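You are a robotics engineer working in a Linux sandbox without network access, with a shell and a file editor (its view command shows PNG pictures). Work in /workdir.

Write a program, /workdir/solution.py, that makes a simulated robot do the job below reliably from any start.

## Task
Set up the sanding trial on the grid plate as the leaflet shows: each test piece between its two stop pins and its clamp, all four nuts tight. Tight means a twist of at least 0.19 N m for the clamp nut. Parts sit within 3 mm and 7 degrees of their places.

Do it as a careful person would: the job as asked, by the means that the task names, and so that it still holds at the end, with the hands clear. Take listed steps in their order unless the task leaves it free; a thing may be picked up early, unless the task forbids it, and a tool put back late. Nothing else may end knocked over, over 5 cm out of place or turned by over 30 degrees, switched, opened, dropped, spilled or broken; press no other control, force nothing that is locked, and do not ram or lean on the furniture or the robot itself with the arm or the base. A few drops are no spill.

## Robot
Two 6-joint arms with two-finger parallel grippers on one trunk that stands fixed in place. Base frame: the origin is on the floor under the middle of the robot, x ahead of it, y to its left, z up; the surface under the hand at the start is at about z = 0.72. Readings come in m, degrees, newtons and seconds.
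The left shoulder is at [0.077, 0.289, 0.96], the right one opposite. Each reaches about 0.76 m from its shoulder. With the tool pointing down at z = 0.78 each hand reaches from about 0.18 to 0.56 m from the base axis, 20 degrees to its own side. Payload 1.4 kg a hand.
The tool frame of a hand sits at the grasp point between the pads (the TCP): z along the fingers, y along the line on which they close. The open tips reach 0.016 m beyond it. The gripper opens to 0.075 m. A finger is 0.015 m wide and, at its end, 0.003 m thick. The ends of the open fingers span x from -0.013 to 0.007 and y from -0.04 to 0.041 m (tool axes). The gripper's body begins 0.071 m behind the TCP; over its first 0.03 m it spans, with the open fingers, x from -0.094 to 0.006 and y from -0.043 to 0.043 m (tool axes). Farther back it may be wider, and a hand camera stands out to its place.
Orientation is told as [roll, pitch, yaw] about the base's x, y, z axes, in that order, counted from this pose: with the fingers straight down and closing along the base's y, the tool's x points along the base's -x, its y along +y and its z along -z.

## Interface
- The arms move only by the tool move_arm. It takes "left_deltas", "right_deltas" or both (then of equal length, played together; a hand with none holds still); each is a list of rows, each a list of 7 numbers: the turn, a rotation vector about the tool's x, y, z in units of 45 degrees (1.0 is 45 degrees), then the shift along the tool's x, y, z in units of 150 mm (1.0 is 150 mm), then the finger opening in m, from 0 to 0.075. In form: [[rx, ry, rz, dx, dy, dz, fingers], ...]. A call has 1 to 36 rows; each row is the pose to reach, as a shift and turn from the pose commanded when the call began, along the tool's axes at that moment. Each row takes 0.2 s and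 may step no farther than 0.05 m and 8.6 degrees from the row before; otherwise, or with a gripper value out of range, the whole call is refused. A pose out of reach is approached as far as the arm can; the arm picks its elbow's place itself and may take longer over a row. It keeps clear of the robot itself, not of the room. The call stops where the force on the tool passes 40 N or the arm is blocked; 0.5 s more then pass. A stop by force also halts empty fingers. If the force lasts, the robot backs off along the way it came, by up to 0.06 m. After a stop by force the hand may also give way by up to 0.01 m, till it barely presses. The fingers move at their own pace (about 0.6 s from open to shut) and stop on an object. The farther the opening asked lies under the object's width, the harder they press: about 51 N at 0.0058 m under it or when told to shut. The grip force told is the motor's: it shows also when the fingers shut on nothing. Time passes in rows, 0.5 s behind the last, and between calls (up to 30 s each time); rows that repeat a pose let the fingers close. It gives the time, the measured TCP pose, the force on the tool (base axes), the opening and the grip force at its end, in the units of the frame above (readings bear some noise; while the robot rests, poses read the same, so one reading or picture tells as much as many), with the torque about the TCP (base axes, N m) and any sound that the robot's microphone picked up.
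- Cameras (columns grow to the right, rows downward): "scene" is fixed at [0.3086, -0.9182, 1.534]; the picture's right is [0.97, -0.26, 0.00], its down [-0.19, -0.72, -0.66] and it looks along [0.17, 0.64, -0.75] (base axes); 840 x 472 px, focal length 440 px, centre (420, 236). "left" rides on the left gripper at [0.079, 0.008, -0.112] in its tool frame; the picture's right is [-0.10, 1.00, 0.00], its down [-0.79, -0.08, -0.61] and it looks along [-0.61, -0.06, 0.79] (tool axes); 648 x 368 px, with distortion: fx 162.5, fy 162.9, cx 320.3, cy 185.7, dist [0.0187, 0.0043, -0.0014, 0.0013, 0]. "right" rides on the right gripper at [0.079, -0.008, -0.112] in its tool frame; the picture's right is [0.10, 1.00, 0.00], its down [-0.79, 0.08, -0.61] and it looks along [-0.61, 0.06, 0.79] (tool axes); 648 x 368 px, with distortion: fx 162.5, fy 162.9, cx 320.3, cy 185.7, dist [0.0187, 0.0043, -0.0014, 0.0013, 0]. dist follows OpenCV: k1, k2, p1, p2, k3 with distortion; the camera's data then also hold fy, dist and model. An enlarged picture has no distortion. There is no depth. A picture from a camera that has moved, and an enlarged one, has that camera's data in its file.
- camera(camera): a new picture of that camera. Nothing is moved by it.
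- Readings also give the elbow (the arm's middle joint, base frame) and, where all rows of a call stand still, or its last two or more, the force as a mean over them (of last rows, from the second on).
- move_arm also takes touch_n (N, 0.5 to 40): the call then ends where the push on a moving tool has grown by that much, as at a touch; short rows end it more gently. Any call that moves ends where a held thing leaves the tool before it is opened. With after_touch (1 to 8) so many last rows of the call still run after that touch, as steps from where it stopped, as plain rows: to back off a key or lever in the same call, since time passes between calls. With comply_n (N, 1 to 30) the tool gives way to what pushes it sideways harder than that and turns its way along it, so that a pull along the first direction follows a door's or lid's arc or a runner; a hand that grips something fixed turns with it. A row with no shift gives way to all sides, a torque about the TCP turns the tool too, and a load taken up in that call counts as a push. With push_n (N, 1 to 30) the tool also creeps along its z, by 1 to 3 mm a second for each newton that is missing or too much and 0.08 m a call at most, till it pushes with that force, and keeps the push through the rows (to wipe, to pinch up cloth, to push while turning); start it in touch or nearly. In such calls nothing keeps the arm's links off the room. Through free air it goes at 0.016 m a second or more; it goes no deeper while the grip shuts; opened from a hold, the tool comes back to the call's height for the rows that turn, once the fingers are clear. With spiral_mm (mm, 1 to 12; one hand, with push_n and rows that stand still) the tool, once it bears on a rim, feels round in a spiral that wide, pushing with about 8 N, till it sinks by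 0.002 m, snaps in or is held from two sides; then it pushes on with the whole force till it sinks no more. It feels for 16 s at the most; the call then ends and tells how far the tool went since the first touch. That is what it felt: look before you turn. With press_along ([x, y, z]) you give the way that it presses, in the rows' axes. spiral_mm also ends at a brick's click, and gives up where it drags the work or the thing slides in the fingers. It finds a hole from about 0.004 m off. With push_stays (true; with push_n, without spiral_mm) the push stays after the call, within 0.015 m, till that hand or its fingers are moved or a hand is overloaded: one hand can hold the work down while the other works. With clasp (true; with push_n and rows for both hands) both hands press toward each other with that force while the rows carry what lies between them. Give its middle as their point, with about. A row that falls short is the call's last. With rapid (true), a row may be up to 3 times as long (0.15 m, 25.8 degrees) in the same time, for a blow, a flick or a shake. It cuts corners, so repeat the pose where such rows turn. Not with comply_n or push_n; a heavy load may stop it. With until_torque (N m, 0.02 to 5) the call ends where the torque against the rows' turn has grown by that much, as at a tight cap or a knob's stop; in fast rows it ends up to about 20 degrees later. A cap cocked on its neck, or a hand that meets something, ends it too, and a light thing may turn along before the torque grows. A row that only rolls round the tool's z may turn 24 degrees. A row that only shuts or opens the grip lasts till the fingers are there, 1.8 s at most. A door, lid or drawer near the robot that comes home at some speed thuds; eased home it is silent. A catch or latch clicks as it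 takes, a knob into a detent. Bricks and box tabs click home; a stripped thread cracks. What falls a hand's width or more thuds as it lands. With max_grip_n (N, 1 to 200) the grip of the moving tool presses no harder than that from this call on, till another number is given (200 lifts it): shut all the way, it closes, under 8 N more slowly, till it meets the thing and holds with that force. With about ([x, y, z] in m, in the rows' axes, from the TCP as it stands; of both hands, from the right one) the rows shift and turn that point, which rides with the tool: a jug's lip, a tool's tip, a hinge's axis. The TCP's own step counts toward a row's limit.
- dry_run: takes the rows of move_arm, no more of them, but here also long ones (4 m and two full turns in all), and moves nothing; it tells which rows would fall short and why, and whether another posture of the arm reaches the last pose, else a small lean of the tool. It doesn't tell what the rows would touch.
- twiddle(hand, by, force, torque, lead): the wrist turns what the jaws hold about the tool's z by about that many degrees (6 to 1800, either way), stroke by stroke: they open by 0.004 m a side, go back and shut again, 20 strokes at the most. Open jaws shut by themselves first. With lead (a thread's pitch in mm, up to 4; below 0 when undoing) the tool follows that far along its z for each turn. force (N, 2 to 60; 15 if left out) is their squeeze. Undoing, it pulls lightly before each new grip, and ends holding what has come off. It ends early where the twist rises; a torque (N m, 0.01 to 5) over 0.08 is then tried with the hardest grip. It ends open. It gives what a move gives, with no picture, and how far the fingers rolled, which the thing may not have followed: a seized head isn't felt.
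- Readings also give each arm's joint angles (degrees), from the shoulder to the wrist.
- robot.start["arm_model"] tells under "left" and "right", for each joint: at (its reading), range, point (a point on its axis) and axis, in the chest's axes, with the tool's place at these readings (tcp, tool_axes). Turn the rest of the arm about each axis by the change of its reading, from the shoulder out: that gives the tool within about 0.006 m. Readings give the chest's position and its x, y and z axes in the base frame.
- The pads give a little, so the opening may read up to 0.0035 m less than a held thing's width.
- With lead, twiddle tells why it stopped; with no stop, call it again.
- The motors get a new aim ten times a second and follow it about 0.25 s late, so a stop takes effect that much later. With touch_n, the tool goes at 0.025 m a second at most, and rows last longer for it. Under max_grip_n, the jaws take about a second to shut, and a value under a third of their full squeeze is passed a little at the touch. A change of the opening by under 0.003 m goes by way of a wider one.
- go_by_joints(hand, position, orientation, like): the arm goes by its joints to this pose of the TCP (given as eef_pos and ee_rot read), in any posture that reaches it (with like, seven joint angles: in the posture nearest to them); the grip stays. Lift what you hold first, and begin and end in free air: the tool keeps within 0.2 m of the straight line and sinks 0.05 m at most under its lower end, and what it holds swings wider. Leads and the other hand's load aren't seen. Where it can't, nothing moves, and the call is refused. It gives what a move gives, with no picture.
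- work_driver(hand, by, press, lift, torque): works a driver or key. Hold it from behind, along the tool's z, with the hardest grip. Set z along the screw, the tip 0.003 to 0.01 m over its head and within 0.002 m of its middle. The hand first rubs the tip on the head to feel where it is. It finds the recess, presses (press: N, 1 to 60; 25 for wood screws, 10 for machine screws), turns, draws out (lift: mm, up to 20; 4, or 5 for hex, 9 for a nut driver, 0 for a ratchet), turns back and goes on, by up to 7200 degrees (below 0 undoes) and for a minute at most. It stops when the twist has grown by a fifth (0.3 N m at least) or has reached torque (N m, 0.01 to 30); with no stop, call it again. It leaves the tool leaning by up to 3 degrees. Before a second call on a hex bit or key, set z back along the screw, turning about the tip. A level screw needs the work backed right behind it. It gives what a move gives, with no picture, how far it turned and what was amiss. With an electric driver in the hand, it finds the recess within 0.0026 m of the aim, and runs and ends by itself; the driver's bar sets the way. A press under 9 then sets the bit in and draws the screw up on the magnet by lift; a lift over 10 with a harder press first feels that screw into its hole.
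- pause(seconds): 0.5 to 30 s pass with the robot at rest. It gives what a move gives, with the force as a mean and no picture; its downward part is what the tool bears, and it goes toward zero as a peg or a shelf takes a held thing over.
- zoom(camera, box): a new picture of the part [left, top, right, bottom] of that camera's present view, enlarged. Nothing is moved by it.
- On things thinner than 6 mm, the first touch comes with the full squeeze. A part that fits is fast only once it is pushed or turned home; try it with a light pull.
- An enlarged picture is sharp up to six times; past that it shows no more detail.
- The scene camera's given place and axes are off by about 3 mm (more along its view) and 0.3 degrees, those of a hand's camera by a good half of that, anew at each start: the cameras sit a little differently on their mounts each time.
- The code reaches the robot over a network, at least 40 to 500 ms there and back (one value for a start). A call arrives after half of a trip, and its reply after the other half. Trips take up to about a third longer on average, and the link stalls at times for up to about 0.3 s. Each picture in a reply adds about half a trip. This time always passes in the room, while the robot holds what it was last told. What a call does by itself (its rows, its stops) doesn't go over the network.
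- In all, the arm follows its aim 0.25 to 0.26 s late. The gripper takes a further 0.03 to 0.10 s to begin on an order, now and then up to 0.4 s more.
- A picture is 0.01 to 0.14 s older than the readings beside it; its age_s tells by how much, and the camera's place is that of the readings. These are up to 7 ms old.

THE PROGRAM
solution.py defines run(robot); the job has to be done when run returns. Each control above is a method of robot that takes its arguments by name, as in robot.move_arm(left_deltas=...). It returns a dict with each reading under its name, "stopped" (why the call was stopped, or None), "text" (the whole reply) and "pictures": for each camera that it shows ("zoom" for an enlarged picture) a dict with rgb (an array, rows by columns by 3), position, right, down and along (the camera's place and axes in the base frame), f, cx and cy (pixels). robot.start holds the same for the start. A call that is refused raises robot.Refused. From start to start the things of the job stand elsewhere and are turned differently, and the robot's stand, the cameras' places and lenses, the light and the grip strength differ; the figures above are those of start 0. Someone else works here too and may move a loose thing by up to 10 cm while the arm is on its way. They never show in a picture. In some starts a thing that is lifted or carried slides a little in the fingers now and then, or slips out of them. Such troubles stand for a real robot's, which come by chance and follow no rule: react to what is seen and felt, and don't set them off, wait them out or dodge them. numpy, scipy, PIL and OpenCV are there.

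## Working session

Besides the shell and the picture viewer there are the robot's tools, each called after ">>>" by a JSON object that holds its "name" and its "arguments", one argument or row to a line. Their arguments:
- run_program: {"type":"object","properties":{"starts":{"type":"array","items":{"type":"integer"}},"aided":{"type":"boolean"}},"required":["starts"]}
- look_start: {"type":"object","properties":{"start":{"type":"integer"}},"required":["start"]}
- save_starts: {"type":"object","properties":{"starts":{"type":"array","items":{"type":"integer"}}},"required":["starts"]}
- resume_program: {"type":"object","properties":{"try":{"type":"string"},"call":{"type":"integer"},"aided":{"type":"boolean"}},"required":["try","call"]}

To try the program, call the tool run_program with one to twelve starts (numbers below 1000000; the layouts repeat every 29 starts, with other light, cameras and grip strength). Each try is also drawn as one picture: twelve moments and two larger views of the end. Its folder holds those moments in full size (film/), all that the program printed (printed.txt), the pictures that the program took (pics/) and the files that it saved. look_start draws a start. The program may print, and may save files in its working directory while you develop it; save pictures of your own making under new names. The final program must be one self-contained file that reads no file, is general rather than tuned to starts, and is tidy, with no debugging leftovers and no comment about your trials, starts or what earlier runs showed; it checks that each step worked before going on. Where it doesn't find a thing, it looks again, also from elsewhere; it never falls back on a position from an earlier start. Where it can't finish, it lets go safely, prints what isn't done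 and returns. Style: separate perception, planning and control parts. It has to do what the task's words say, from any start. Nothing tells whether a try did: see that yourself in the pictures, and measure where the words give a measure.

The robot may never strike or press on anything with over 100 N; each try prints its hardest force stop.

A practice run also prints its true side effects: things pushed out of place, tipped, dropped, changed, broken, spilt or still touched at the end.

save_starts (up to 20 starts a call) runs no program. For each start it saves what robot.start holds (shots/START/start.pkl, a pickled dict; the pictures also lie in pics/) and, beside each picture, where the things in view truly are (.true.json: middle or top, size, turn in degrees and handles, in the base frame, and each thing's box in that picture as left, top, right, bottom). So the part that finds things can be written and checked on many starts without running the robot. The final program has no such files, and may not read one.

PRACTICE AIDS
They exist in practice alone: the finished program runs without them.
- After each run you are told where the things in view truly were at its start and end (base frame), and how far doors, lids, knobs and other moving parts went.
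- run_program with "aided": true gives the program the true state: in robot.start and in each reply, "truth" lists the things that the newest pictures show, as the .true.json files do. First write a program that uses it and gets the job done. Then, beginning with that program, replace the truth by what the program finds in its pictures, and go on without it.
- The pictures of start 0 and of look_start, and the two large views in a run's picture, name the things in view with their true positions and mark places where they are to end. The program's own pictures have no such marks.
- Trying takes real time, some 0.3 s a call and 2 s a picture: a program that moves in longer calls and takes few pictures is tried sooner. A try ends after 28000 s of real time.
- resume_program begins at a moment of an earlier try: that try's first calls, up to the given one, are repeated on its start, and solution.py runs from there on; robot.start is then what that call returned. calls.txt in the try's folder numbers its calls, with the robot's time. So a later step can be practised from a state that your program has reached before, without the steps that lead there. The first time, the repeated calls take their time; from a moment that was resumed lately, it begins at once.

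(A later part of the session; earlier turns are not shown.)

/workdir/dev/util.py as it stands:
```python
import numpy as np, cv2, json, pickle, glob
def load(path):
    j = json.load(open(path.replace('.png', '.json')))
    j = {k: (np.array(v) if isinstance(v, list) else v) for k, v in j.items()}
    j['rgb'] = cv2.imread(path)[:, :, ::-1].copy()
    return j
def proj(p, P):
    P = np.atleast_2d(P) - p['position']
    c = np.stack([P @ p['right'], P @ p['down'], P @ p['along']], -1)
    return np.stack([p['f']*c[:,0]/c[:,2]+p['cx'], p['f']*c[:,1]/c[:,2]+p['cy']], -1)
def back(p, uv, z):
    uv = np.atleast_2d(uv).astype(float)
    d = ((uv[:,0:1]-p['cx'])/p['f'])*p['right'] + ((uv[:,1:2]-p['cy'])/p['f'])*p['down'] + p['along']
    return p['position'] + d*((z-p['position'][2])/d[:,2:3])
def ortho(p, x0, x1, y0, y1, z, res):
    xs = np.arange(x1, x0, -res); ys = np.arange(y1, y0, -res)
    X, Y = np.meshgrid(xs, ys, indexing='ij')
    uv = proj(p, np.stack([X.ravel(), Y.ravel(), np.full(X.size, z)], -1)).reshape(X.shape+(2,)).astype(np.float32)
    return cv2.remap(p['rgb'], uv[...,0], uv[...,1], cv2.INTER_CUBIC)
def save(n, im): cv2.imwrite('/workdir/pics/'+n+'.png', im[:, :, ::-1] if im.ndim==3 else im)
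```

View /workdir/pics/a.png

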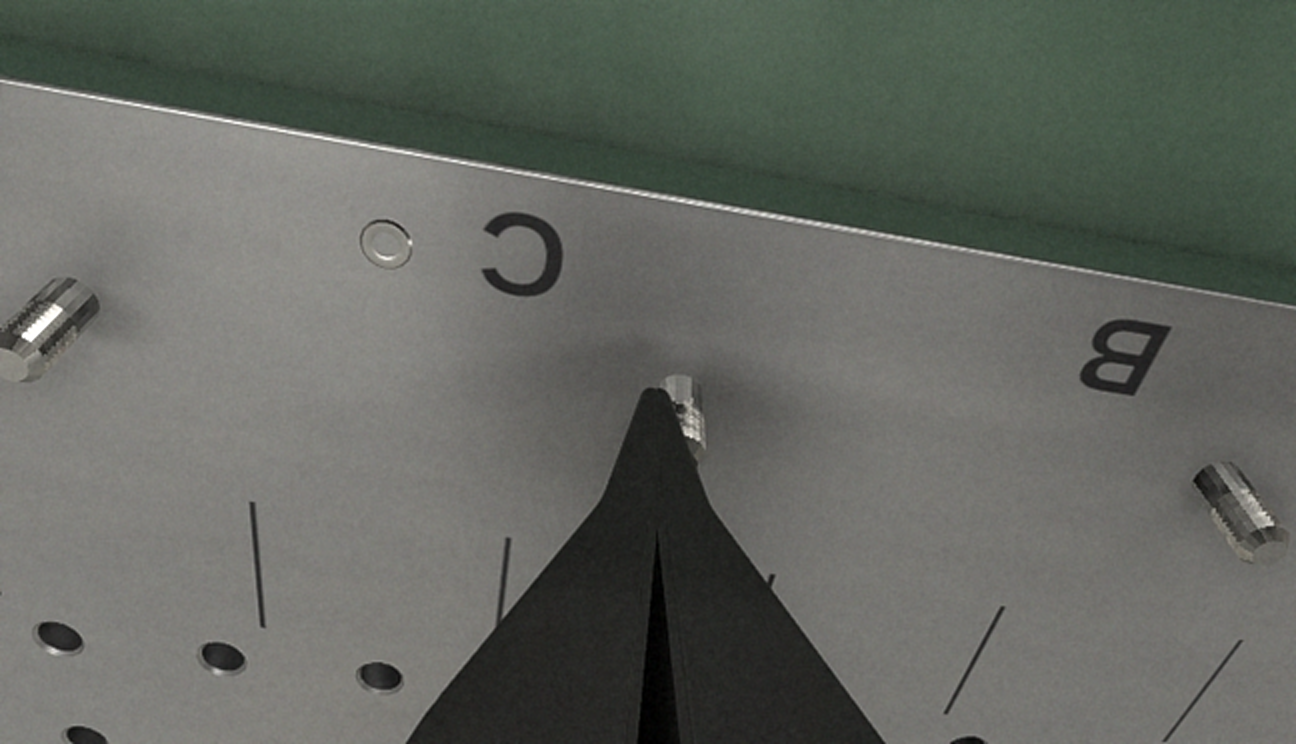

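```bash
cd /workdir; cat > solution.py <<'EOF'
import numpy as np, cv2, pickle, time, os
from scipy.spatial.transform import Rotation as Rot
R0 = np.diag([-1., 1., -1.])
def pose(r, h):
    return np.array(r[h+"_eef_pos"]), Rot.from_euler("xyz", r[h+"_ee_rot"], degrees=True).as_matrix() @ R0
def rows_to(p0, Ra, p1, Rb, grip, step=0.03, hold=1):
    d = Ra.T @ (p1 - p0); w = Rot.from_matrix(Ra.T @ Rb).as_rotvec()
    n = int(max(1, np.ceil(np.linalg.norm(d)/step), np.ceil(np.degrees(np.linalg.norm(w))/7)))
    rows = [list(w*(i/n)/(np.pi/4)) + list(d*(i/n)/0.15) + [grip] for i in range(1, n+1)]
    return rows + [rows[-1]]*hold
def E(r,p,y): return Rot.from_euler("xyz",[r,p,y],degrees=True).as_matrix()@R0
def run(robot):
    log = []
    cmd = {h: pose(robot.start, h) for h in ("left","right")}
    def go(h, p, R, g=0.075, pics=("wide","zoom")):
        r = robot.move_arm(**{h+"_deltas": rows_to(*cmd[h], np.array(p), R, g)})
        cmd[h] = (np.array(p), R)
        e = dict(hand=h, cmd=cmd[h], r=r)
        if r["stopped"]: print(r["stopped"])
        if "wide" in pics: e["wide"] = robot.camera(camera=h)["pictures"][h]
        if "zoom" in pics: e["zoom"] = robot.zoom(camera=h, box=[158,60,482,244])["pictures"]["zoom"]
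        log.append(e)
    rng = np.random.default_rng(0)
    go("left", [0.33,0.33,0.98], R0)
    go("right", [0.40,-0.2,1.0], R0)
    go("right", [0.36,-0.2,1.0], E(0,20,0))
    go("right", [0.40,-0.42,1.0], E(0,10,0))
    for i in range(16):
        go("right", [rng.uniform(.28,.5), rng.uniform(-.35,0.0), rng.uniform(.80,.9)], E(rng.uniform(-5,5),rng.uniform(-5,5),rng.uniform(-40,40)))
    c = np.array([0.40,-0.15,0.80])
    go("right", c+[0,0,.05], R0, 0.013, ("zoom",))
    go("right", c, R0, 0.013, ("zoom",))
    for ax in range(3):
        for s in (1,2,3,4,6,5,4,3,2,0):
            d=np.zeros(3); d[ax]=s*0.001
            go("right", c+d, R0, 0.013, ("zoom",))
    go("right", [0.3,-0.5,0.98], R0)
    go("left", [0.40,0.1,1.0], E(0,10,0))
    for i in range(12):
        go("left", [rng.uniform(.28,.45), rng.uniform(-.2,0.1), rng.uniform(.81,.9)], E(rng.uniform(-5,5),rng.uniform(-5,5),rng.uniform(-40,10)))
    pickle.dump((robot.start,log), open("log.pkl","wb"))
EOF
```

```text
(no output)
```

>>> {"name": "run_program", "arguments": {
  "starts": [12,0,4],
  "aided": true
}}

```text
start 12: the program ran to its end; ended at 146 s after 166 calls; force stops 0; side effects: none; picture: runs/006_start12/film.png
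truly, at the start (base frame, m): beech test piece middle [0.269, 0.15, 0.734], turned -106.0 degrees; stop pin middle [0.571, -0.215, 0.743], turned -108.0 degrees; stop pin middle [0.559, -0.253, 0.743], turned -108.0 degrees; side clamp middle [0.221, -0.32, 0.725], turned -104.0 degrees; primed test piece middle [0.253, 0.237, 0.734], turned -84.0 degrees; stop pin middle [0.546, -0.291, 0.743], turned -108.0 degrees; stop pin middle [0.534, -0.329, 0.743], turned -108.0 degrees; side clamp middle [0.266, -0.452, 0.725], turned -86.0 degrees; brass test piece middle [0.57, 0.036, 0.734], turned -52.0 degrees; stop pin middle [0.609, -0.227, 0.743], turned -108.0 degrees; stop pin middle [0.597, -0.265, 0.743], turned -108.0 degrees; side clamp middle [0.304, -0.324, 0.725], turned -84.0 degrees; lacquered test piece middle [0.449, 0.142, 0.734], turned -69.0 degrees; stop pin middle [0.584, -0.303, 0.743], turned -108.0 degrees; stop pin middle [0.572, -0.341, 0.743], turned -108.0 degrees; side clamp middle [0.452, -0.347, 0.725], turned -2.0 degrees
truly, at the end (base frame, m): beech test piece middle [0.269, 0.15, 0.734], turned -106.0 degrees; stop pin middle [0.571, -0.215, 0.743], turned -108.0 degrees; stop pin middle [0.559, -0.253, 0.743], turned -108.0 degrees; side clamp middle [0.221, -0.32, 0.725], turned -104.0 degrees; primed test piece middle [0.253, 0.237, 0.734], turned -84.0 degrees; stop pin middle [0.546, -0.291, 0.743], turned -108.0 degrees; stop pin middle [0.534, -0.329, 0.743], turned -108.0 degrees; side clamp middle [0.266, -0.452, 0.725], turned -86.0 degrees; brass test piece middle [0.57, 0.036, 0.734], turned -52.0 degrees; stop pin middle [0.609, -0.227, 0.743], turned -108.0 degrees; stop pin middle [0.597, -0.265, 0.743], turned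 -108.0 degrees; side clamp middle [0.304, -0.324, 0.725], turned -84.0 degrees; lacquered test piece middle [0.449, 0.142, 0.734], turned -69.0 degrees; stop pin middle [0.584, -0.303, 0.743], turned -108.0 degrees; stop pin middle [0.572, -0.341, 0.743], turned -108.0 degrees; side clamp middle [0.452, -0.347, 0.725], turned -2.0 degrees

start 0: the program ran to its end; ended at 124 s after 166 calls; force stops 0; side effects: none; picture: runs/006_start0/film.png
truly, at the start (base frame, m): beech test piece middle [0.341, 0.064, 0.734], turned -101.0 degrees; stop pin middle [0.5, -0.434, 0.743], turned -89.0 degrees; stop pin middle [0.5, -0.474, 0.743], turned -89.0 degrees; side clamp middle [0.296, -0.467, 0.725], turned -85.0 degrees; primed test piece middle [0.326, 0.16, 0.734], turned -88.0 degrees; stop pin middle [0.501, -0.514, 0.743], turned -89.0 degrees; stop pin middle [0.501, -0.554, 0.743], turned -89.0 degrees; side clamp middle [0.299, -0.53, 0.725], turned 115.0 degrees; brass test piece middle [0.599, 0.005, 0.734], turned 118.0 degrees; stop pin middle [0.54, -0.434, 0.743], turned -89.0 degrees; stop pin middle [0.54, -0.474, 0.743], turned -89.0 degrees; side clamp middle [0.415, -0.426, 0.725], turned -99.0 degrees; lacquered test piece middle [0.477, 0.156, 0.734], turned -118.0 degrees; stop pin middle [0.541, -0.514, 0.743], turned -89.0 degrees; stop pin middle [0.541, -0.554, 0.743], turned -89.0 degrees; side clamp middle [0.37, -0.52, 0.725], turned -94.0 degrees
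truly, at the end (base frame, m): beech test piece middle [0.341, 0.064, 0.734], turned -101.0 degrees; stop pin middle [0.5, -0.434, 0.743], turned -89.0 degrees; stop pin middle [0.5, -0.474, 0.743], turned -89.0 degrees; side clamp middle [0.296, -0.467, 0.725], turned -85.0 degrees; primed test piece middle [0.333, 0.241, 0.734], turned -88.0 degrees; stop pin middle [0.501, -0.514, 0.743], turned -89.0 degrees; stop pin middle [0.501, -0.554, 0.743], turned -89.0 degrees; side clamp middle [0.299, -0.53, 0.725], turned 115.0 degrees; brass test piece middle [0.599, 0.005, 0.734], turned 118.0 degrees; stop pin middle [0.54, -0.434, 0.743], turned -89.0 degrees; stop pin middle [0.54, -0.474, 0.743], turned -89.0 degrees; side clamp middle [0.415, -0.426, 0.725], turned -99.0 degrees; lacquered test piece middle [0.477, 0.156, 0.734], turned -118.0 degrees; stop pin middle [0.541, -0.514, 0.743], turned -89.0 degrees; stop pin middle [0.541, -0.554, 0.743], turned -89.0 degrees; side clamp middle [0.37, -0.52, 0.725], turned -94.0 degrees

start 4: the program ran to its end; ended at 131 s after 166 calls; force stops 0; side effects: none; picture: runs/006_start4/film.png
truly, at the start (base frame, m): beech test piece middle [0.342, -0.045, 0.734], turned -86.0 degrees; stop pin middle [0.528, -0.591, 0.743], turned -92.0 degrees; stop pin middle [0.527, -0.631, 0.743], turned -92.0 degrees; side clamp middle [0.288, -0.537, 0.725], turned -177.0 degrees; primed test piece middle [0.296, 0.097, 0.734], turned -48.0 degrees; stop pin middle [0.525, -0.671, 0.743], turned -92.0 degrees; stop pin middle [0.524, -0.711, 0.743], turned -92.0 degrees; side clamp middle [0.287, -0.653, 0.725], turned -80.0 degrees; brass test piece middle [0.651, -0.071, 0.734],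 turned -75.0 degrees; stop pin middle [0.568, -0.593, 0.743], turned -92.0 degrees; stop pin middle [0.567, -0.633, 0.743], turned -92.0 degrees; side clamp middle [0.386, -0.554, 0.725], turned -83.0 degrees; lacquered test piece middle [0.528, 0.036, 0.734], turned -153.0 degrees; stop pin middle [0.565, -0.673, 0.743], turned -92.0 degrees; stop pin middle [0.564, -0.713, 0.743], turned -92.0 degrees; side clamp middle [0.368, -0.661, 0.725], turned -76.0 degrees
truly, at the end (base frame, m): beech test piece middle [0.342, -0.045, 0.734], turned -86.0 degrees; stop pin middle [0.528, -0.591, 0.743], turned -92.0 degrees; stop pin middle [0.527, -0.631, 0.743], turned -92.0 degrees; side clamp middle [0.288, -0.537, 0.725], turned -177.0 degrees; primed test piece middle [0.296, 0.097, 0.734], turned -48.0 degrees; stop pin middle [0.525, -0.671, 0.743], turned -92.0 degrees; stop pin middle [0.524, -0.711, 0.743], turned -92.0 degrees; side clamp middle [0.287, -0.653, 0.725], turned -80.0 degrees; brass test piece middle [0.651, -0.071, 0.734], turned -75.0 degrees; stop pin middle [0.568, -0.593, 0.743], turned -92.0 degrees; stop pin middle [0.567, -0.633, 0.743], turned -92.0 degrees; side clamp middle [0.386, -0.554, 0.725], turned -83.0 degrees; lacquered test piece middle [0.528, 0.036, 0.734], turned -153.0 degrees; stop pin middle [0.565, -0.673, 0.743], turned -92.0 degrees; stop pin middle [0.564, -0.713, 0.743], turned -92.0 degrees; side clamp middle [0.368, -0.661, 0.725], turned -76.0 degrees
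```

```bash
ls /workdir/runs; df -h /workdir
```

```text
001_start0
003_start12
004_start12
005_start12
006_start0
006_start12
006_start4
Filesystem      Size  Used Avail Use% Mounted on
/dev/vda        252G  1.8G   80G   3% /
```

```bash
cd /workdir; cat > dev/v1.py <<'EOF'
import sys; sys.path.insert(0,'/workdir/dev')
import numpy as np, cv2, pickle
from util import save
def proj(p, P):
    P = np.atleast_2d(P) - p['position']
    c = np.stack([P @ p['right'], P @ p['down'], P @ p['along']], -1)
    x, y = c[:,0]/c[:,2], c[:,1]/c[:,2]
    if 'dist' in p:
        k1,k2,p1,p2,k3 = p['dist']; r2=x*x+y*y; g=1+k1*r2+k2*r2*r2+k3*r2**3
        x,y = x*g+2*p1*x*y+p2*(r2+2*x*x), y*g+p1*(r2+2*y*y)+2*p2*x*y
    return np.stack([p['f']*x+p['cx'], p.get('fy',p['f'])*y+p['cy']], -1)
def ortho(p, x0, x1, y0, y1, z, res):
    xs = np.arange(x1, x0, -res); ys = np.arange(y1, y0, -res)
    X, Y = np.meshgrid(xs, ys, indexing='ij')
    uv = proj(p, np.stack([X.ravel(), Y.ravel(), np.full(X.size, z)], -1)).reshape(X.shape+(2,)).astype(np.float32)
    return cv2.remap(p['rgb'], uv[...,0], uv[...,1], cv2.INTER_CUBIC)
if __name__=='__main__':
    rows=[]
    for s in (12,0,4):
        st,log=pickle.load(open(f'runs/006_start{s}/log.pkl','rb'))
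        print({k:v for k,v in log[1]['wide'].items() if k!='rgb'})
        print({k:v for k,v in log[1]['zoom'].items() if k!='rgb'})
        rows.append(np.hstack([ortho(log[i]['wide'],0.15,0.75,-0.8,0.35,0.73,0.002) for i in (1,2,3)]))
    save('a',np.vstack(rows))
    np.set_printoptions(precision=1,suppress=True)
    for e in log[20:52]:
        print(e['cmd'][0]*1000, np.array(e['r']['right_eef_pos'])*1000, e['r']['right_ee_rot'], e['r']['right_force'], e['r']['right_joint angles'])
EOF
python3 dev/v1.py
```

```text
{'position': array([ 0.3193, -0.2087,  1.1142]), 'right': array([-0.1026,  0.9947,  0.0029]), 'down': array([0.7803, 0.0787, 0.6204]), 'along': array([ 0.6169,  0.0659, -0.7843]), 'f': 162.5, 'cx': 320.3, 'cy': 185.7, 'fy': 162.9, 'dist': array([ 0.0187,  0.0043, -0.0014,  0.0013,  0.    ]), 'model': 'radial', 'age_s': 0.037}
{'position': array([ 0.3193, -0.2087,  1.1142]), 'right': array([-0.1026,  0.9947,  0.003 ]), 'down': array([0.7799, 0.0786, 0.621 ]), 'along': array([ 0.6174,  0.066 , -0.7839]), 'f': 332.5, 'cx': 325.7, 'cy': 252.8, 'age_s': 0.047}
{'position': array([ 0.3207, -0.2084,  1.1138]), 'right': array([-0.1013,  0.9948,  0.0021]), 'down': array([0.783 , 0.0784, 0.617 ]), 'along': array([ 0.6137,  0.0641, -0.787 ]), 'f': 162.5, 'cx': 320.3, 'cy': 185.7, 'fy': 162.9, 'dist': array([ 0.0187,  0.0043, -0.0014,  0.0013,  0.    ]), 'model': 'radial', 'age_s': 0.046}
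{'position': array([ 0.3207, -0.2084,  1.1138]), 'right': array([-0.1013,  0.9948,  0.0021]), 'down': array([0.783 , 0.0784, 0.617 ]), 'along': array([ 0.6137,  0.0641, -0.787 ]), 'f': 332.5, 'cx': 325.7, 'cy': 252.8, 'age_s': 0.039}
{'position': array([ 0.3183, -0.2077,  1.1129]), 'right': array([-0.0996,  0.995 ,  0.0148]), 'down': array([0.7815, 0.0689, 0.6201]), 'along': array([ 0.6159,  0.0733, -0.7844]), 'f': 162.5, 'cx': 320.3, 'cy': 185.7, 'fy': 162.9, 'dist': array([ 0.0187,  0.0043, -0.0014,  0.0013,  0.    ]), 'model': 'radial', 'age_s': 0.076}
{'position': array([ 0.3194, -0.207 ,  1.1132]), 'right': array([-0.1013,  0.9947,  0.0173]), 'down': array([0.7803, 0.0686, 0.6217]), 'along': array([ 0.6172,  0.0765, -0.7831]), 'f': 332.5, 'cx': 325.7, 'cy': 252.8, 'age_s': 0.085}
[ 400. -150.  850.] [ 423.3 -170.3  870.7] [4.1, -22.3, -7.0] [4.4, 2.1, 1.9] [19.5, 18.1, 0.0, 109.4, 30.6, 96.0, 24.5]
[ 400. -150.  800.] [ 440.7 -170.1  822.5] [4.2, -22.3, -7.5] [-2.4, -0.1, 0.7] [18.7, 26.2, 0.0, 110.1, 21.7, 95.8, 24.2]
[ 401. -150.  800.] [ 442.9 -170.3  822.9] [4.3, -22.5, -7.5] [-1.8, 0.5, -0.7] [18.5, 26.4, 0.0, 109.7, 21.7, 95.8, 24.1]
[ 402. -150.  800.] [ 442.9 -170.3  822.9] [4.2, -22.5, -7.5] [2.8, 0.3, -0.8] [18.5, 26.4, 0.0, 109.7, 21.7, 95.8, 24.0]
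[ 403. -150.  800.] [ 443.4 -171.6  822.9] [4.2, -22.5, -7.5] [-1.8, 0.1, -0.1] [18.4, 26.4, 0.0, 109.7, 21.7, 95.7, 23.9]
[ 404. -150.  800.] [ 445.1 -171.3  823.7] [4.3, -22.7, -7.5] [-2.0, -0.3, -0.1] [18.3, 26.5, 0.0, 109.4, 21.7, 95.7, 23.8]
[ 406. -150.  800.] [ 447.1 -171.3  824.1] [4.6, -22.7, -7.6] [-6.3, -0.1, -0.1] [18.1, 26.7, 0.0, 109.0, 21.8, 95.5, 23.8]
[ 405. -150.  800.] [ 447.7 -171.7  824. ] [4.5, -22.7, -7.7] [0.0, 0.4, 0.4] [18.1, 26.8, 0.0, 108.9, 21.8, 95.5, 23.7]
[ 404. -150.  800.] [ 447.4 -171.5  823.8] [4.5, -22.7, -7.6] [-0.1, 0.4, 0.4] [18.1, 26.8, 0.0, 108.9, 21.8, 95.5, 23.8]
[ 403. -150.  800.] [ 445.4 -171.5  822.1] [4.4, -22.5, -7.5] [1.2, 1.0, 0.2] [18.2, 26.8, 0.0, 109.3, 21.7, 95.5, 23.8]
[ 402. -150.  800.] [ 445.4 -171.5  822. ] [4.4, -22.5, -7.5] [1.4, 0.5, 1.1] [18.2, 26.8, 0.0, 109.3, 21.6, 95.5, 23.8]
[ 400. -150.  800.] [ 442.4 -171.5  819.6] [4.3, -22.2, -7.4] [2.3, 0.9, -0.5] [18.3, 26.8, 0.0, 109.9, 21.4, 95.6, 23.8]
[ 400. -149.  800.] [ 442.4 -171.6  819.5] [4.3, -22.2, -7.4] [1.3, 0.4, -0.2] [18.3, 26.8, 0.0, 109.9, 21.4, 95.6, 23.8]
[ 400. -148.  800.] [ 442.5 -170.5  819.7] [4.3, -22.2, -7.5] [0.3, -0.6, 0.4] [18.5, 26.8, 0.0, 109.9, 21.4, 95.6, 24.0]
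[ 400. -147.  800.] [ 442.4 -170.   819.6] [4.3, -22.2, -7.5] [-0.1, 0.1, -0.5] [18.5, 26.8, 0.0, 109.9, 21.4, 95.6, 24.1]
[ 400. -146.  800.] [ 442.  -168.2  819.8] [4.5, -22.2, -7.5] [-1.4, -1.2, -0.1] [18.8, 26.8, 0.0, 109.8, 21.4, 95.6, 24.4]
[ 400. -144.  800.] [ 442.7 -165.5  821.1] [4.7, -22.4, -7.6] [-1.5, -1.8, 0.8] [19.1, 26.8, 0.0, 109.6, 21.4, 95.6, 24.7]
[ 400. -145.  800.] [ 443.  -166.1  821. ] [4.7, -22.4, -7.7] [-1.6, -0.1, -0.1] [19.0, 26.8, 0.0, 109.6, 21.4, 95.6, 24.6]
[ 400. -146.  800.] [ 443.  -166.7  820.9] [4.7, -22.4, -7.8] [0.3, 0.0, 1.3] [18.9, 26.8, 0.0, 109.6, 21.4, 95.6, 24.6]
[ 400. -147.  800.] [ 443.1 -167.1  820.8] [4.7, -22.4, -7.8] [-0.3, -0.1, -0.5] [18.8, 26.8, 0.0, 109.6, 21.4, 95.6, 24.6]
[ 400. -148.  800.] [ 442.9 -168.1  820.6] [4.6, -22.3, -7.8] [0.8, 0.9, -0.2] [18.7, 26.8, 0.0, 109.7, 21.4, 95.6, 24.5]
[ 400. -150.  800.] [ 443.1 -170.6  819.9] [4.5, -22.3, -7.8] [0.1, -0.1, 0.0] [18.4, 26.8, 0.0, 109.8, 21.3, 95.5, 24.2]
[ 400. -150.  801.] [ 441.6 -170.6  819.3] [4.4, -22.1, -7.7] [2.4, 1.0, -0.2] [18.4, 26.8, 0.0, 110.0, 21.4, 95.5, 24.2]
[ 400. -150.  802.] [ 441.1 -170.6  820.2] [4.4, -22.1, -7.7] [1.2, 2.4, -0.7] [18.4, 26.6, 0.0, 110.1, 21.4, 95.5, 24.2]
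[ 400. -150.  803.] [ 441.6 -170.7  820.9] [4.5, -22.3, -7.8] [2.0, 1.4, -1.5] [18.4, 26.4, 0.0, 110.1, 21.4, 95.5, 24.2]
[ 400. -150.  804.] [ 440.9 -171.1  821.5] [4.5, -22.3, -7.8] [1.9, 0.8, -0.1] [18.4, 26.3, 0.0, 110.3, 21.4, 95.5, 24.2]
[ 400. -150.  806.] [ 440.4 -170.6  822.8] [4.5, -22.3, -7.7] [0.8, 0.0, -0.4] [18.5, 26.1, 0.0, 110.3, 21.6, 95.5, 24.2]
[ 400. -150.  805.] [ 440.5 -170.7  822.7] [4.5, -22.3, -7.7] [0.1, 0.0, 0.0] [18.5, 26.1, 0.0, 110.3, 21.6, 95.5, 24.2]
[ 400. -150.  804.] [ 440.4 -170.2  822.7] [4.5, -22.3, -7.7] [0.5, -0.1, -0.8] [18.6, 26.1, 0.0, 110.3, 21.6, 95.5, 24.3]
[ 400. -150.  803.] [ 440.4 -170.5  822.7] [4.5, -22.3, -7.7] [-0.1, -0.3, 0.0] [18.5, 26.1, 0.0, 110.3, 21.6, 95.5, 24.2]
[ 400. -150.  802.] [ 440.7 -171.1  822.4] [4.5, -22.3, -7.8] [-0.8, 0.6, 0.2] [18.4, 26.1, 0.0, 110.3, 21.5, 95.5, 24.2]
[ 400. -150.  800.] [ 442.1 -171.   822.6] [4.6, -22.5, -7.8] [-0.4, 0.8, 0.7] [18.4, 26.1, 0.0, 110.3, 21.2, 95.5, 24.2]
```

View /workdir/pics/a.png

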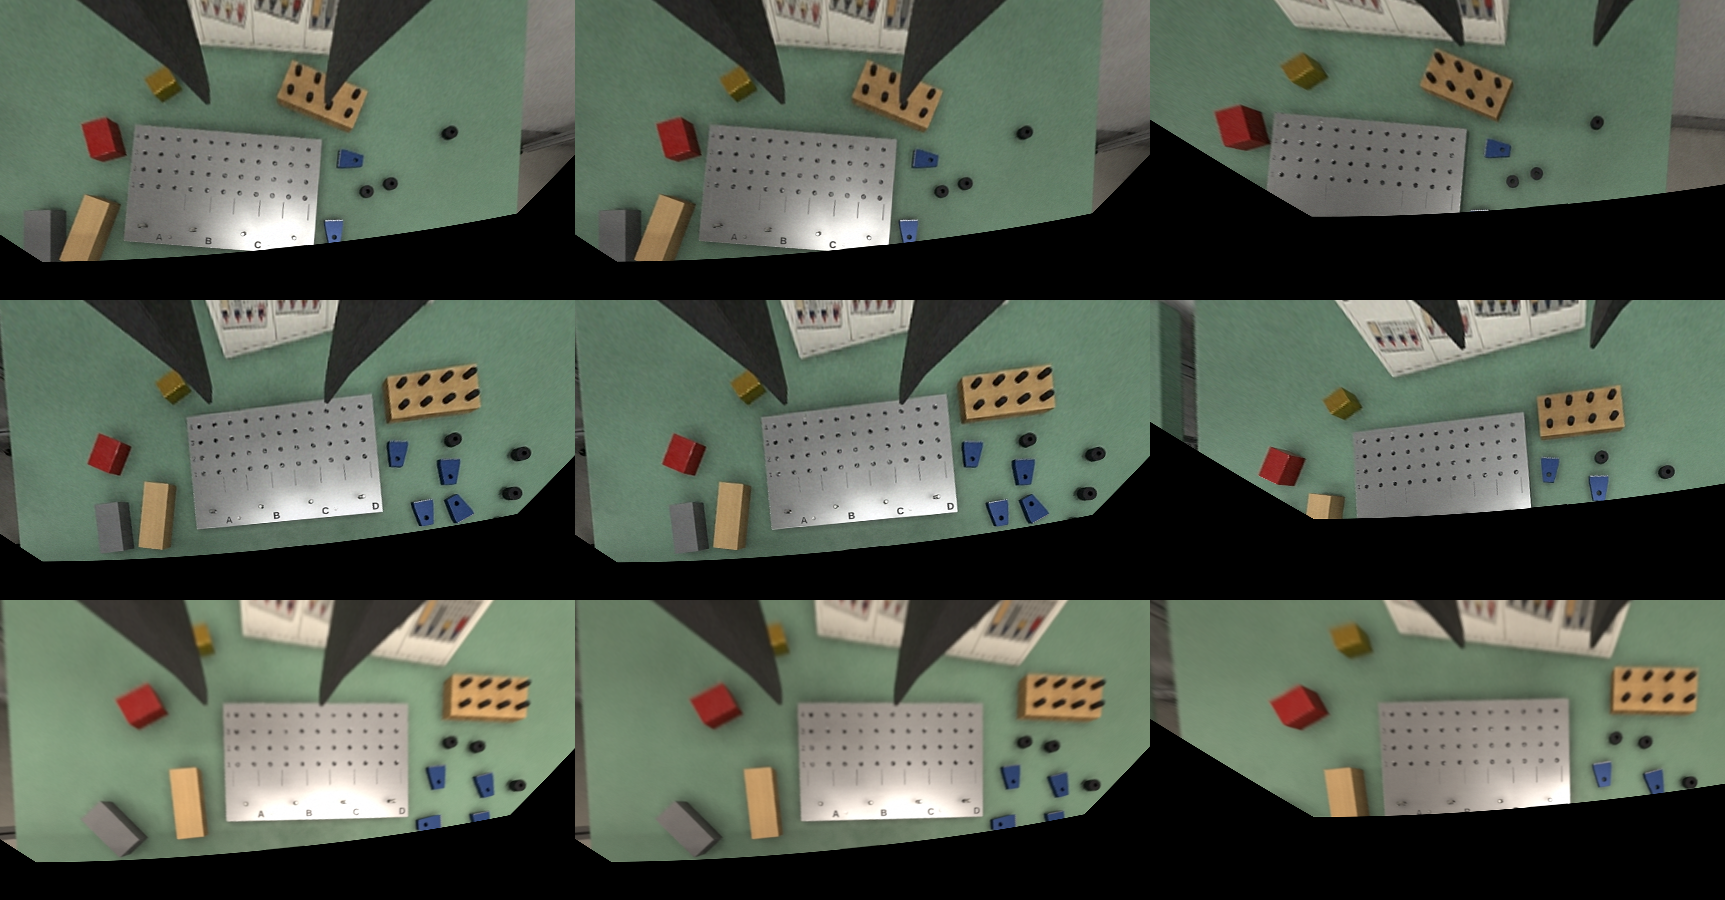

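```bash
cd /workdir; python3 -c "
import pickle, numpy as np
st,log=pickle.load(open('runs/006_start4/log.pkl','rb'))
for i in (1,2,3):
    print(log[i]['cmd'][0]); print('\n'.join(l for l in log[i]['r']['text'].split('\n') if not l.startswith('left'))); print([k for k in log[i]['r']]); print()
for e in log:
    h=e['hand']; print(e['cmd'][0].round(3), e['r'][h+'_eef_pos'], e['r'][h+'_ee_rot'], e['r']['stopped'], [l for l in e['r']['text'].split('\n') if not (l.startswith('left') or l.startswith('right') or l.startswith('chest') or l.startswith('time'))])
" | cut -c1-400 | head -90
```

```text
[ 0.4 -0.2  1. ]
time_s: 7.5
right_eef_pos: [0.3996, -0.1976, 1.0007]
right_ee_rot: [0.8, -0.6, 0.0]
right_force: [-3.0, -1.1, -1.3]
right_wrist_torque: [0.1, -0.04, 0.01]
right_opening: 0.075
right_grasp_force: 0.0
right_joint angles: [14.6, 28.7, 0.0, 63.7, 86.9, 89.3, 14.6]
right_elbow: [0.2019, -0.2631, 1.1921]
right joints allow a turn about the tool's z of: [100.0, -140.0]
chest position: [0.0001, -0.0, 0.9601]
chest axes: [[1.0, 0.0, 0.0], [0.0, 1.0, 0.0], [0.0, 0.0, 1.0]]
['stopped', 'text', 'time_s', 'left_eef_pos', 'left_ee_rot', 'left_force', 'left_wrist_torque', 'left_opening', 'left_grasp_force', 'left_joint angles', 'left_elbow', 'right_eef_pos', 'right_ee_rot', 'right_force', 'right_wrist_torque', 'right_opening', 'right_grasp_force', 'right_joint angles', 'right_elbow', "right joints allow a turn about the tool's z of", 'chest position', 'chest axes', 'trut

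[ 0.36 -0.2   1.  ]
time_s: 8.7
right_eef_pos: [0.4011, -0.1972, 1.0006]
right_ee_rot: [0.9, -0.8, 0.1]
right_force: [7.7, 0.8, 3.9]
right_wrist_torque: [0.06, 0.05, 0.07]
right_opening: 0.075
right_grasp_force: 0.0
right_joint angles: [14.7, 28.8, 0.0, 63.5, 86.7, 89.3, 14.6]
right_elbow: [0.202, -0.2629, 1.191]
right hand out of reach, approached as far as the arm can: row 1 (row 1: joint 4 at its end (1 is at the shoulder); short by 0.013 m and 6.0 degrees)
right joints allow a turn about the tool's z of: [100.0, -140.0]
chest position: [0.0001, -0.0, 0.9601]
chest axes: [[1.0, 0.0, 0.0], [0.0, 1.0, 0.0], [0.0, 0.0, 1.0]]
['stopped', 'text', 'time_s', 'left_eef_pos', 'left_ee_rot', 'left_force', 'left_wrist_torque', 'left_opening', 'left_grasp_force', 'left_joint angles', 'left_elbow', 'right_eef_pos', 'right_ee_rot', 'right_force', 'right_wrist_torque', 'right_opening', 'right_grasp_force', 'right_joint angles', 'right_elbow', 'right hand out of reach, approached as far as the arm can', "right joints allow a turn 

[ 0.4  -0.42  1.  ]
time_s: 11.6
right_eef_pos: [0.4382, -0.4207, 1.0139]
right_ee_rot: [-0.5, -10.1, -0.2]
right_force: [-2.9, 2.1, -1.3]
right_wrist_torque: [-0.03, -0.06, -0.03]
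right_opening: 0.075
right_grasp_force: 0.1
right_joint angles: [-16.9, 30.9, 0.0, 56.3, 83.0, 87.5, -16.5]
right_elbow: [0.2091, -0.3452, 1.1859]
right joints allow a turn about the tool's z of: [140.0, -100.0]
chest position: [0.0001, -0.0, 0.9601]
chest axes: [[1.0, 0.0, 0.0], [0.0, 1.0, 0.0], [0.0, 0.0, 1.0]]
['stopped', 'text', 'time_s', 'left_eef_pos', 'left_ee_rot', 'left_force', 'left_wrist_torque', 'left_opening', 'left_grasp_force', 'left_joint angles', 'left_elbow', 'right_eef_pos', 'right_ee_rot', 'right_force', 'right_wrist_torque', 'right_opening', 'right_grasp_force', 'right_joint angles', 'right_elbow', "right joints allow a turn about the tool's z of", 'chest position', 'chest axes', 'trut

[0.33 0.33 0.98] [0.3296, 0.3316, 0.979] [1.0, -0.4, 0.3] None []
[ 0.4 -0.2  1. ] [0.3996, -0.1976, 1.0007] [0.8, -0.6, 0.0] None []
[ 0.36 -0.2   1.  ] [0.4011, -0.1972, 1.0006] [0.9, -0.8, 0.1] None []
[ 0.4  -0.42  1.  ] [0.4382, -0.4207, 1.0139] [-0.5, -10.1, -0.2] None []
[ 0.42  -0.256  0.804] [0.5226, -0.2552, 0.8372] [-15.4, -14.0, 33.5] None []
[ 0.413 -0.095  0.854] [0.4986, -0.0952, 0.8757] [16.4, -11.9, -40.5] None []
[ 0.469 -0.338  0.873] [0.5456, -0.3346, 0.9198] [-4.2, -16.6, 3.2] None []
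[ 0.346 -0.202  0.803] [0.4536, -0.2017, 0.8073] [-7.4, -17.5, 12.5] None []
[ 0.415 -0.216  0.9  ] [0.4862, -0.2148, 0.9254] [0.5, -17.8, 12.2] None []
[ 0.431 -0.214  0.814] [0.529, -0.2118, 0.8516] [8.0, -18.8, -15.6] None []
[ 0.387 -0.039  0.893] [0.4609, -0.0397, 0.9077] [4.2, -18.4, -14.8] None []
[ 0.411 -0.232  0.839] [0.4996, -0.2315, 0.8652] [0.2, -22.0, 10.2] None []
[ 0.298 -0.059  0.879] [0.3826, -0.0574, 0.862] [8.9, -12.0, -35.8] None []
[ 0.354 -0.297  0.845] [0.4434, -0.2985, 0.8513] [14.6, -18.3, -38.2] None []
[ 0.369 -0.281  0.809] [0.4718, -0.2798, 0.8236] [-3.7, -21.4, 14.5] None []
[ 0.324 -0.02   0.837] [0.4188, -0.0214, 0.8363] [-14.7, -15.2, 35.6] None []
[ 0.377 -0.016  0.85 ] [0.4683, -0.0157, 0.8656] [-13.9, -14.6, 41.0] None []
[ 0.489 -0.189  0.876] [0.5632, -0.1902, 0.9277] [-8.2, -18.1, 24.2] None []
[ 0.371 -0.093  0.871] [0.4513, -0.093, 0.88] [-2.0, -22.1, 20.0] None []
[ 0.484 -0.011  0.801] [0.5353, -0.0392, 0.8716] [-6.2, -17.3, 30.6] None []
[ 0.4  -0.15  0.85] [0.4233, -0.1703, 0.8707] [4.1, -22.3, -7.0] None []
[ 0.4  -0.15  0.8 ] [0.4407, -0.1701, 0.8225] [4.2, -22.3, -7.5] None []
[ 0.401 -0.15   0.8  ] [0.4429, -0.1703, 0.8229] [4.3, -22.5, -7.5] None []
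[ 0.402 -0.15   0.8  ] [0.4429, -0.1703, 0.8229] [4.2, -22.5, -7.5] None []
[ 0.403 -0.15   0.8  ] [0.4434, -0.1716, 0.8229] [4.2, -22.5, -7.5] None []
[ 0.404 -0.15   0.8  ] [0.4451, -0.1713, 0.8237] [4.3, -22.7, -7.5] None []
[ 0.406 -0.15   0.8  ] [0.4471, -0.1713, 0.8241] [4.6, -22.7, -7.6] None []
[ 0.405 -0.15   0.8  ] [0.4477, -0.1717, 0.824] [4.5, -22.7, -7.7] None []
[ 0.404 -0.15   0.8  ] [0.4474, -0.1715, 0.8238] [4.5, -22.7, -7.6] None []
[ 0.403 -0.15   0.8  ] [0.4454, -0.1715, 0.8221] [4.4, -22.5, -7.5] None []
[ 0.402 -0.15   0.8  ] [0.4454, -0.1715, 0.822] [4.4, -22.5, -7.5] None []
[ 0.4  -0.15  0.8 ] [0.4424, -0.1715, 0.8196] [4.3, -22.2, -7.4] None []
[ 0.4   -0.149  0.8  ] [0.4424, -0.1716, 0.8195] [4.3, -22.2, -7.4] None []
[ 0.4   -0.148  0.8  ] [0.4425, -0.1705, 0.8197] [4.3, -22.2, -7.5] None []
[ 0.4   -0.147  0.8  ] [0.4424, -0.17, 0.8196] [4.3, -22.2, -7.5] None []
[ 0.4   -0.146  0.8  ] [0.442, -0.1682, 0.8198] [4.5, -22.2, -7.5] None []
[ 0.4   -0.144  0.8  ] [0.4427, -0.1655, 0.8211] [4.7, -22.4, -7.6] None []
[ 0.4   -0.145  0.8  ] [0.443, -0.1661, 0.821] [4.7, -22.4, -7.7] None []
[ 0.4   -0.146  0.8  ] [0.443, -0.1667, 0.8209] [4.7, -22.4, -7.8] None []
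[ 0.4   -0.147  0.8  ] [0.4431, -0.1671, 0.8208] [4.7, -22.4, -7.8] None []
[ 0.4   -0.148  0.8  ] [0.4429, -0.1681, 0.8206] [4.6, -22.3, -7.8] None []
[ 0.4  -0.15  0.8 ] [0.4431, -0.1706, 0.8199] [4.5, -22.3, -7.8] None []
[ 0.4   -0.15   0.801] [0.4416, -0.1706, 0.8193] [4.4, -22.1, -7.7] None []
[ 0.4   -0.15   0.802] [0.4411, -0.1706, 0.8202] [4.4, -22.1, -7.7] None []
```

```bash
cd /workdir; cat > dev/k1.py <<'EOF'
import pickle, numpy as np, json, glob
from scipy.spatial.transform import Rotation as Rot
np.set_printoptions(precision=2,suppress=True,linewidth=200)
R0=np.diag([-1.,1,-1])
def fk(m,q):
    p=np.array(m['tcp']); R=np.array(m['tool_axes']).T
    for i in (6,5,4,3,1,0):
        a=np.array(m['axis'][i]); a=a/np.linalg.norm(a); c=np.array(m['point'][i])
        Q=Rot.from_rotvec(a*np.radians(q[i]-m['at'][i])).as_matrix()
        p=c+Q@(p-c); R=Q@R
    return p+[0,0,.96],R
for s in (4,0):
    st,log=pickle.load(open(f'runs/006_start{s}/log.pkl','rb'))
    for e in log[:20:2]+log[-6:]:
        h=e['hand']; p,R=fk(st['arm_model'][h],e['r'][h+'_joint angles'])
        Rr=Rot.from_euler('xyz',e['r'][h+'_ee_rot'],degrees=True).as_matrix()@R0
        cam=e['zoom']; C=np.stack([cam['right'],cam['down'],cam['along']],1)
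        print(h,(p-e['r'][h+'_eef_pos'])*1000, np.degrees(Rot.from_matrix(R@Rr.T).as_rotvec()), Rr.T@(cam['position']-e['r'][h+'_eef_pos'])*1000, np.degrees(Rot.from_matrix(Rr.T@C).as_rotvec()))
m=st['arm_model']['right']
P=np.array(m['point']); print(np.linalg.norm(np.diff(P,axis=0),axis=1)*1000, np.linalg.norm(P[-1]-m['tcp'])*1000)
for s in range(15):
    t={}
    st=pickle.load(open(f'shots/{s}/start.pkl','rb'))
    for f in glob.glob(f'shots/{s}/pics/*.true.json'):
        for o in json.load(open(f))['things']: t[(o['name'],tuple(o['centre']))]=o
    out=[]
    for n in ('beech','primed','lacq','brass'):
        for k,o in t.items():
            if k[0].startswith(n):
                c=np.array(o['centre'][:2]); out.append(f"{n} {c[0]:.2f},{c[1]:.2f} L{np.hypot(*(c-[.06,.3])):.2f} R{np.hypot(*(c-[.06,-.3])):.2f} y{(o['yaw']+180)%180-90:.0f}")
    for n in ('stop','side'):
        d=[np.hypot(*(np.array(o['centre'][:2])-[.06,-.3])) for k,o in t.items() if k[0].startswith(n)]
        out.append(f"{n} {min(d):.2f}-{max(d):.2f}")
    out.append(str([int((o['yaw']+270)%360-180) for k,o in t.items() if k[0].startswith('side')]))
    print(s,' | '.join(out))
EOF
python3 dev/k1.py
```

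```text
left [-0.04  0.17 -0.19] [ 0.03  0.09 -0.  ] [  79.18    8.29 -112.73] [-28.41 -31.21  91.79]
right [-0.1   0.25 -0.02] [0.02 0.01 0.  ] [  80.35   -8.38 -113.08] [-30.33 -27.42  81.16]
right [ 0.06 -0.42  0.16] [-0.03 -0.03  0.03] [  80.3    -7.6  -113.07] [-30.69 -27.53  81.06]
right [-0.08  0.08  0.32] [-0.02  0.04  0.04] [  79.98   -8.04 -113.51] [-30.59 -27.5   81.07]
right [-0.15  0.21  0.07] [0.02 0.1  0.07] [  79.56   -7.55 -113.73] [-30.63 -27.57  81.09]
right [-0.36  0.2   0.04] [-0.07  0.08  0.06] [  79.97   -7.91 -113.91] [-30.56 -27.59  81.05]
right [ 0.14 -0.01  0.09] [-0.01  0.05 -0.02] [  79.59   -8.46 -113.55] [-30.51 -27.58  81.1 ]
right [-0.07  0.38 -0.32] [0.03 0.01 0.07] [  80.17   -7.67 -113.32] [-30.68 -27.59  81.12]
right [ 0.52 -0.26 -0.1 ] [-0.   -0.02  0.01] [  79.71   -7.31 -113.37] [-30.68 -27.54  81.07]
right [-0.21  0.19 -0.31] [-0.03  0.05 -0.03] [  79.88   -7.25 -113.2 ] [-30.54 -27.6   81.11]
left [0.14 0.35 0.54] [ 0.   -0.04 -0.  ] [  79.65    7.8  -112.78] [-28.4  -31.22  91.77]
left [-0.08 -0.34  0.27] [-0.06 -0.05 -0.02] [  77.93    7.1  -113.69] [-28.88 -31.85  91.52]
left [ 0.12 -0.13  0.23] [ 0.   -0.03 -0.05] [  79.47    7.84 -112.64] [-28.45 -31.23  91.69]
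left [-0.25  0.18 -0.07] [ 0.12 -0.04  0.  ] [  79.59    7.76 -112.51] [-28.44 -31.13  91.73]
left [-0.03  0.03  0.19] [-0.03 -0.06  0.01] [  82.21    8.69 -105.9 ] [-27.48 -28.77  92.45]
left [0.47 0.19 0.01] [ 0.05 -0.08  0.08] [  78.83    7.85 -114.6 ] [-28.46 -30.88  91.86]
left [-0.2   0.34 -0.04] [ 0.   -0.06 -0.  ] [  78.68    8.22 -112.41] [-28.46 -31.54  91.73]
right [-0.14 -0.23  0.24] [ 0.02 -0.05  0.  ] [  78.23   -6.73 -112.52] [-30.62 -27.86  81.06]
right [0.4  0.05 0.33] [-0.   -0.12  0.01] [  77.47   -6.87 -112.95] [-30.48 -27.88  81.06]
right [-0.12 -0.35  0.01] [-0.05  0.04 -0.05] [  78.07   -5.96 -113.3 ] [-30.5  -27.9   81.06]
right [-0.29 -0.19 -0.23] [ 0.    0.09 -0.02] [  78.16   -6.36 -112.94] [-30.5  -27.82  81.1 ]
right [-0.31  0.03  0.09] [ 0.04 -0.06  0.03] [  79.52   -5.55 -112.86] [-30.63 -27.86  81.11]
right [ 0.34 -0.39  0.16] [ 0.02 -0.07 -0.06] [  79.05   -6.42 -112.82] [-30.54 -27.81  81.08]
right [0.07 0.05 0.16] [-0.02 -0.    0.06] [  78.07   -6.71 -112.77] [-30.49 -27.83  81.04]
right [-0.11  0.03 -0.02] [-0.02 -0.   -0.  ] [  77.57   -7.19 -113.06] [-30.46 -27.78  81.06]
right [ 0.03 -0.34 -0.26] [-0.03  0.02 -0.01] [  77.95   -6.71 -112.96] [-30.55 -27.83  81.01]
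left [ 0.03 -0.27 -0.15] [-0.04 -0.01  0.1 ] [  78.23    8.67 -112.31] [-28.6  -31.55  91.61]
left [-0.21 -0.14  0.42] [-0.12 -0.   -0.01] [  79.07    8.15 -112.51] [-28.5  -31.57  91.7 ]
left [0.14 0.04 0.03] [0.06 0.04 0.  ] [  78.57    8.19 -112.45] [-28.42 -31.41  91.77]
left [ 0.15 -0.18  0.04] [ 0.02 -0.03 -0.08] [  79.43    7.69 -112.73] [-28.45 -31.44  91.96]
left [-0.03  0.14 -0.06] [-0.02  0.07  0.08] [  79.06    8.01 -112.46] [-28.5  -31.51  91.7 ]
left [ 0.04 -0.23  0.1 ] [ 0.01 -0.03 -0.03] [  78.42    8.09 -112.8 ] [-28.38 -31.46  91.74]
[ 45.53   0.   263.97 252.3   83.83  53.02] 138.16084828923132
0 beech 0.34,0.06 L0.37 R0.46 y-11 | primed 0.33,0.16 L0.30 R0.53 y2 | lacq 0.48,0.16 L0.44 R0.62 y-28 | brass 0.60,0.01 L0.61 R0.62 y28 | stop 0.46-0.54 | side 0.29-0.38 | [5, -155, -9, -4]
1 beech 0.31,-0.01 L0.39 R0.38 y11 | primed 0.31,0.12 L0.31 R0.49 y-8 | lacq 0.45,0.13 L0.42 R0.58 y35 | brass 0.43,0.04 L0.46 R0.51 y-28 | stop 0.52-0.63 | side 0.28-0.45 | [-66, -131, 19, -116]
2 beech 0.34,0.05 L0.38 R0.45 y-2 | primed 0.34,0.15 L0.32 R0.53 y2 | lacq 0.46,0.17 L0.42 R0.61 y1 | brass 0.58,0.07 L0.57 R0.64 y-60 | stop 0.57-0.67 | side 0.27-0.51 | [2, -17, -5, 1]
3 beech 0.41,0.04 L0.44 R0.49 y5 | primed 0.37,0.15 L0.34 R0.55 y-12 | lacq 0.54,0.14 L0.51 R0.65 y52 | brass 0.65,-0.06 L0.69 R0.63 y65 | stop 0.59-0.64 | side 0.31-0.48 | [23, -13, -95, -5]
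4 beech 0.34,-0.04 L0.45 R0.38 y4 | primed 0.30,0.10 L0.31 R0.46 y42 | lacq 0.53,0.04 L0.54 R0.58 y-63 | brass 0.65,-0.07 L0.70 R0.63 y15 | stop 0.55-0.65 | side 0.33-0.47 | [-87, 10, 7, 14]
5 beech 0.39,0.08 L0.39 R0.50 y9 | primed 0.39,0.23 L0.34 R0.62 y-90 | lacq 0.53,0.23 L0.47 R0.70 y24 | brass 0.63,0.15 L0.59 R0.73 y33 | stop 0.50-0.59 | side 0.25-0.38 | [9, -33, 1, 24]
6 beech 0.31,0.00 L0.39 R0.39 y4 | primed 0.32,0.13 L0.31 R0.51 y-36 | lacq 0.53,0.11 L0.51 R0.63 y19 | brass 0.47,0.02 L0.49 R0.52 y6 | stop 0.55-0.61 | side 0.22-0.41 | [8, 18, -1, -14]
7 beech 0.27,0.14 L0.27 R0.48 y-5 | primed 0.33,0.28 L0.27 R0.64 y13 | lacq 0.58,0.24 L0.53 R0.75 y-74 | brass 0.43,0.16 L0.39 R0.59 y-15 | stop 0.45-0.54 | side 0.17-0.36 | [-23, 16, 21, 81]
8 beech 0.26,0.10 L0.28 R0.45 y18 | primed 0.24,0.23 L0.20 R0.56 y14 | lacq 0.44,0.11 L0.43 R0.56 y25 | brass 0.54,0.11 L0.51 R0.63 y-21 | stop 0.46-0.50 | side 0.20-0.33 | [-1, -68, 9, -11]
9 beech 0.33,0.05 L0.36 R0.44 y18 | primed 0.29,0.17 L0.26 R0.52 y-36 | lacq 0.49,0.11 L0.47 R0.60 y-63 | brass 0.58,0.04 L0.58 R0.62 y-16 | stop 0.49-0.57 | side 0.25-0.39 | [-26, 14, -24, -8]
10 beech 0.38,0.12 L0.37 R0.52 y24 | primed 0.34,0.24 L0.29 R0.61 y0 | lacq 0.52,0.20 L0.47 R0.68 y18 | brass 0.61,0.10 L0.58 R0.68 y22 | stop 0.56-0.66 | side 0.28-0.49 | [-24, 23, 29, 78]
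11 beech 0.27,0.00 L0.36 R0.36 y-14 | primed 0.30,0.16 L0.28 R0.51 y21 | lacq 0.39,0.05 L0.41 R0.48 y-4 | brass 0.48,0.00 L0.52 R0.52 y-32 | stop 0.45-0.56 | side 0.27-0.40 | [-20, 17, -15, -4]
12 beech 0.27,0.15 L0.26 R0.50 y-16 | primed 0.25,0.24 L0.20 R0.57 y6 | lacq 0.45,0.14 L0.42 R0.59 y21 | brass 0.57,0.04 L0.57 R0.61 y38 | stop 0.47-0.55 | side 0.16-0.39 | [-14, 4, 6, 88]
13 beech 0.27,0.11 L0.29 R0.46 y22 | primed 0.30,0.26 L0.25 R0.61 y-2 | lacq 0.50,0.20 L0.45 R0.66 y70 | brass 0.48,0.03 L0.50 R0.54 y25 | stop 0.41-0.46 | side 0.18-0.28 | [-16, -4, 5, 14]
14 beech 0.27,-0.02 L0.39 R0.35 y2 | primed 0.28,0.09 L0.30 R0.45 y-6 | lacq 0.48,-0.02 L0.53 R0.51 y64 | brass 0.55,-0.12 L0.64 R0.52 y3 | stop 0.55-0.62 | side 0.31-0.41 | [4, -60, -29, 4]
```

```bash
cd /workdir; cat > dev/v2.py <<'EOF'
from v1 import *
rows=[]
for s,c in ((12,(0.36,-0.1)),(0,(0.39,-0.22)),(4,(0.42,-0.28))):
    st,log=pickle.load(open(f'runs/006_start{s}/log.pkl','rb'))
    rows.append(np.hstack([ortho(log[i]['zoom'],c[0]-.02,c[0]+.14,c[1]-.14,c[1]+.14,0.735,0.0005) for i in (1,12,21)]))
save('a',np.vstack(rows))
EOF
PYTHONPATH=dev python3 dev/v2.py
```

```text
Traceback (most recent call last):
  File "/workdir/dev/v2.py", line 1, in <module>
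    from v1 import *
  File "/workdir/dev/v1.py", line 2, in <module>
    import numpy as np, cv2, pickle
ModuleNotFoundError: No module named 'cv2'
```

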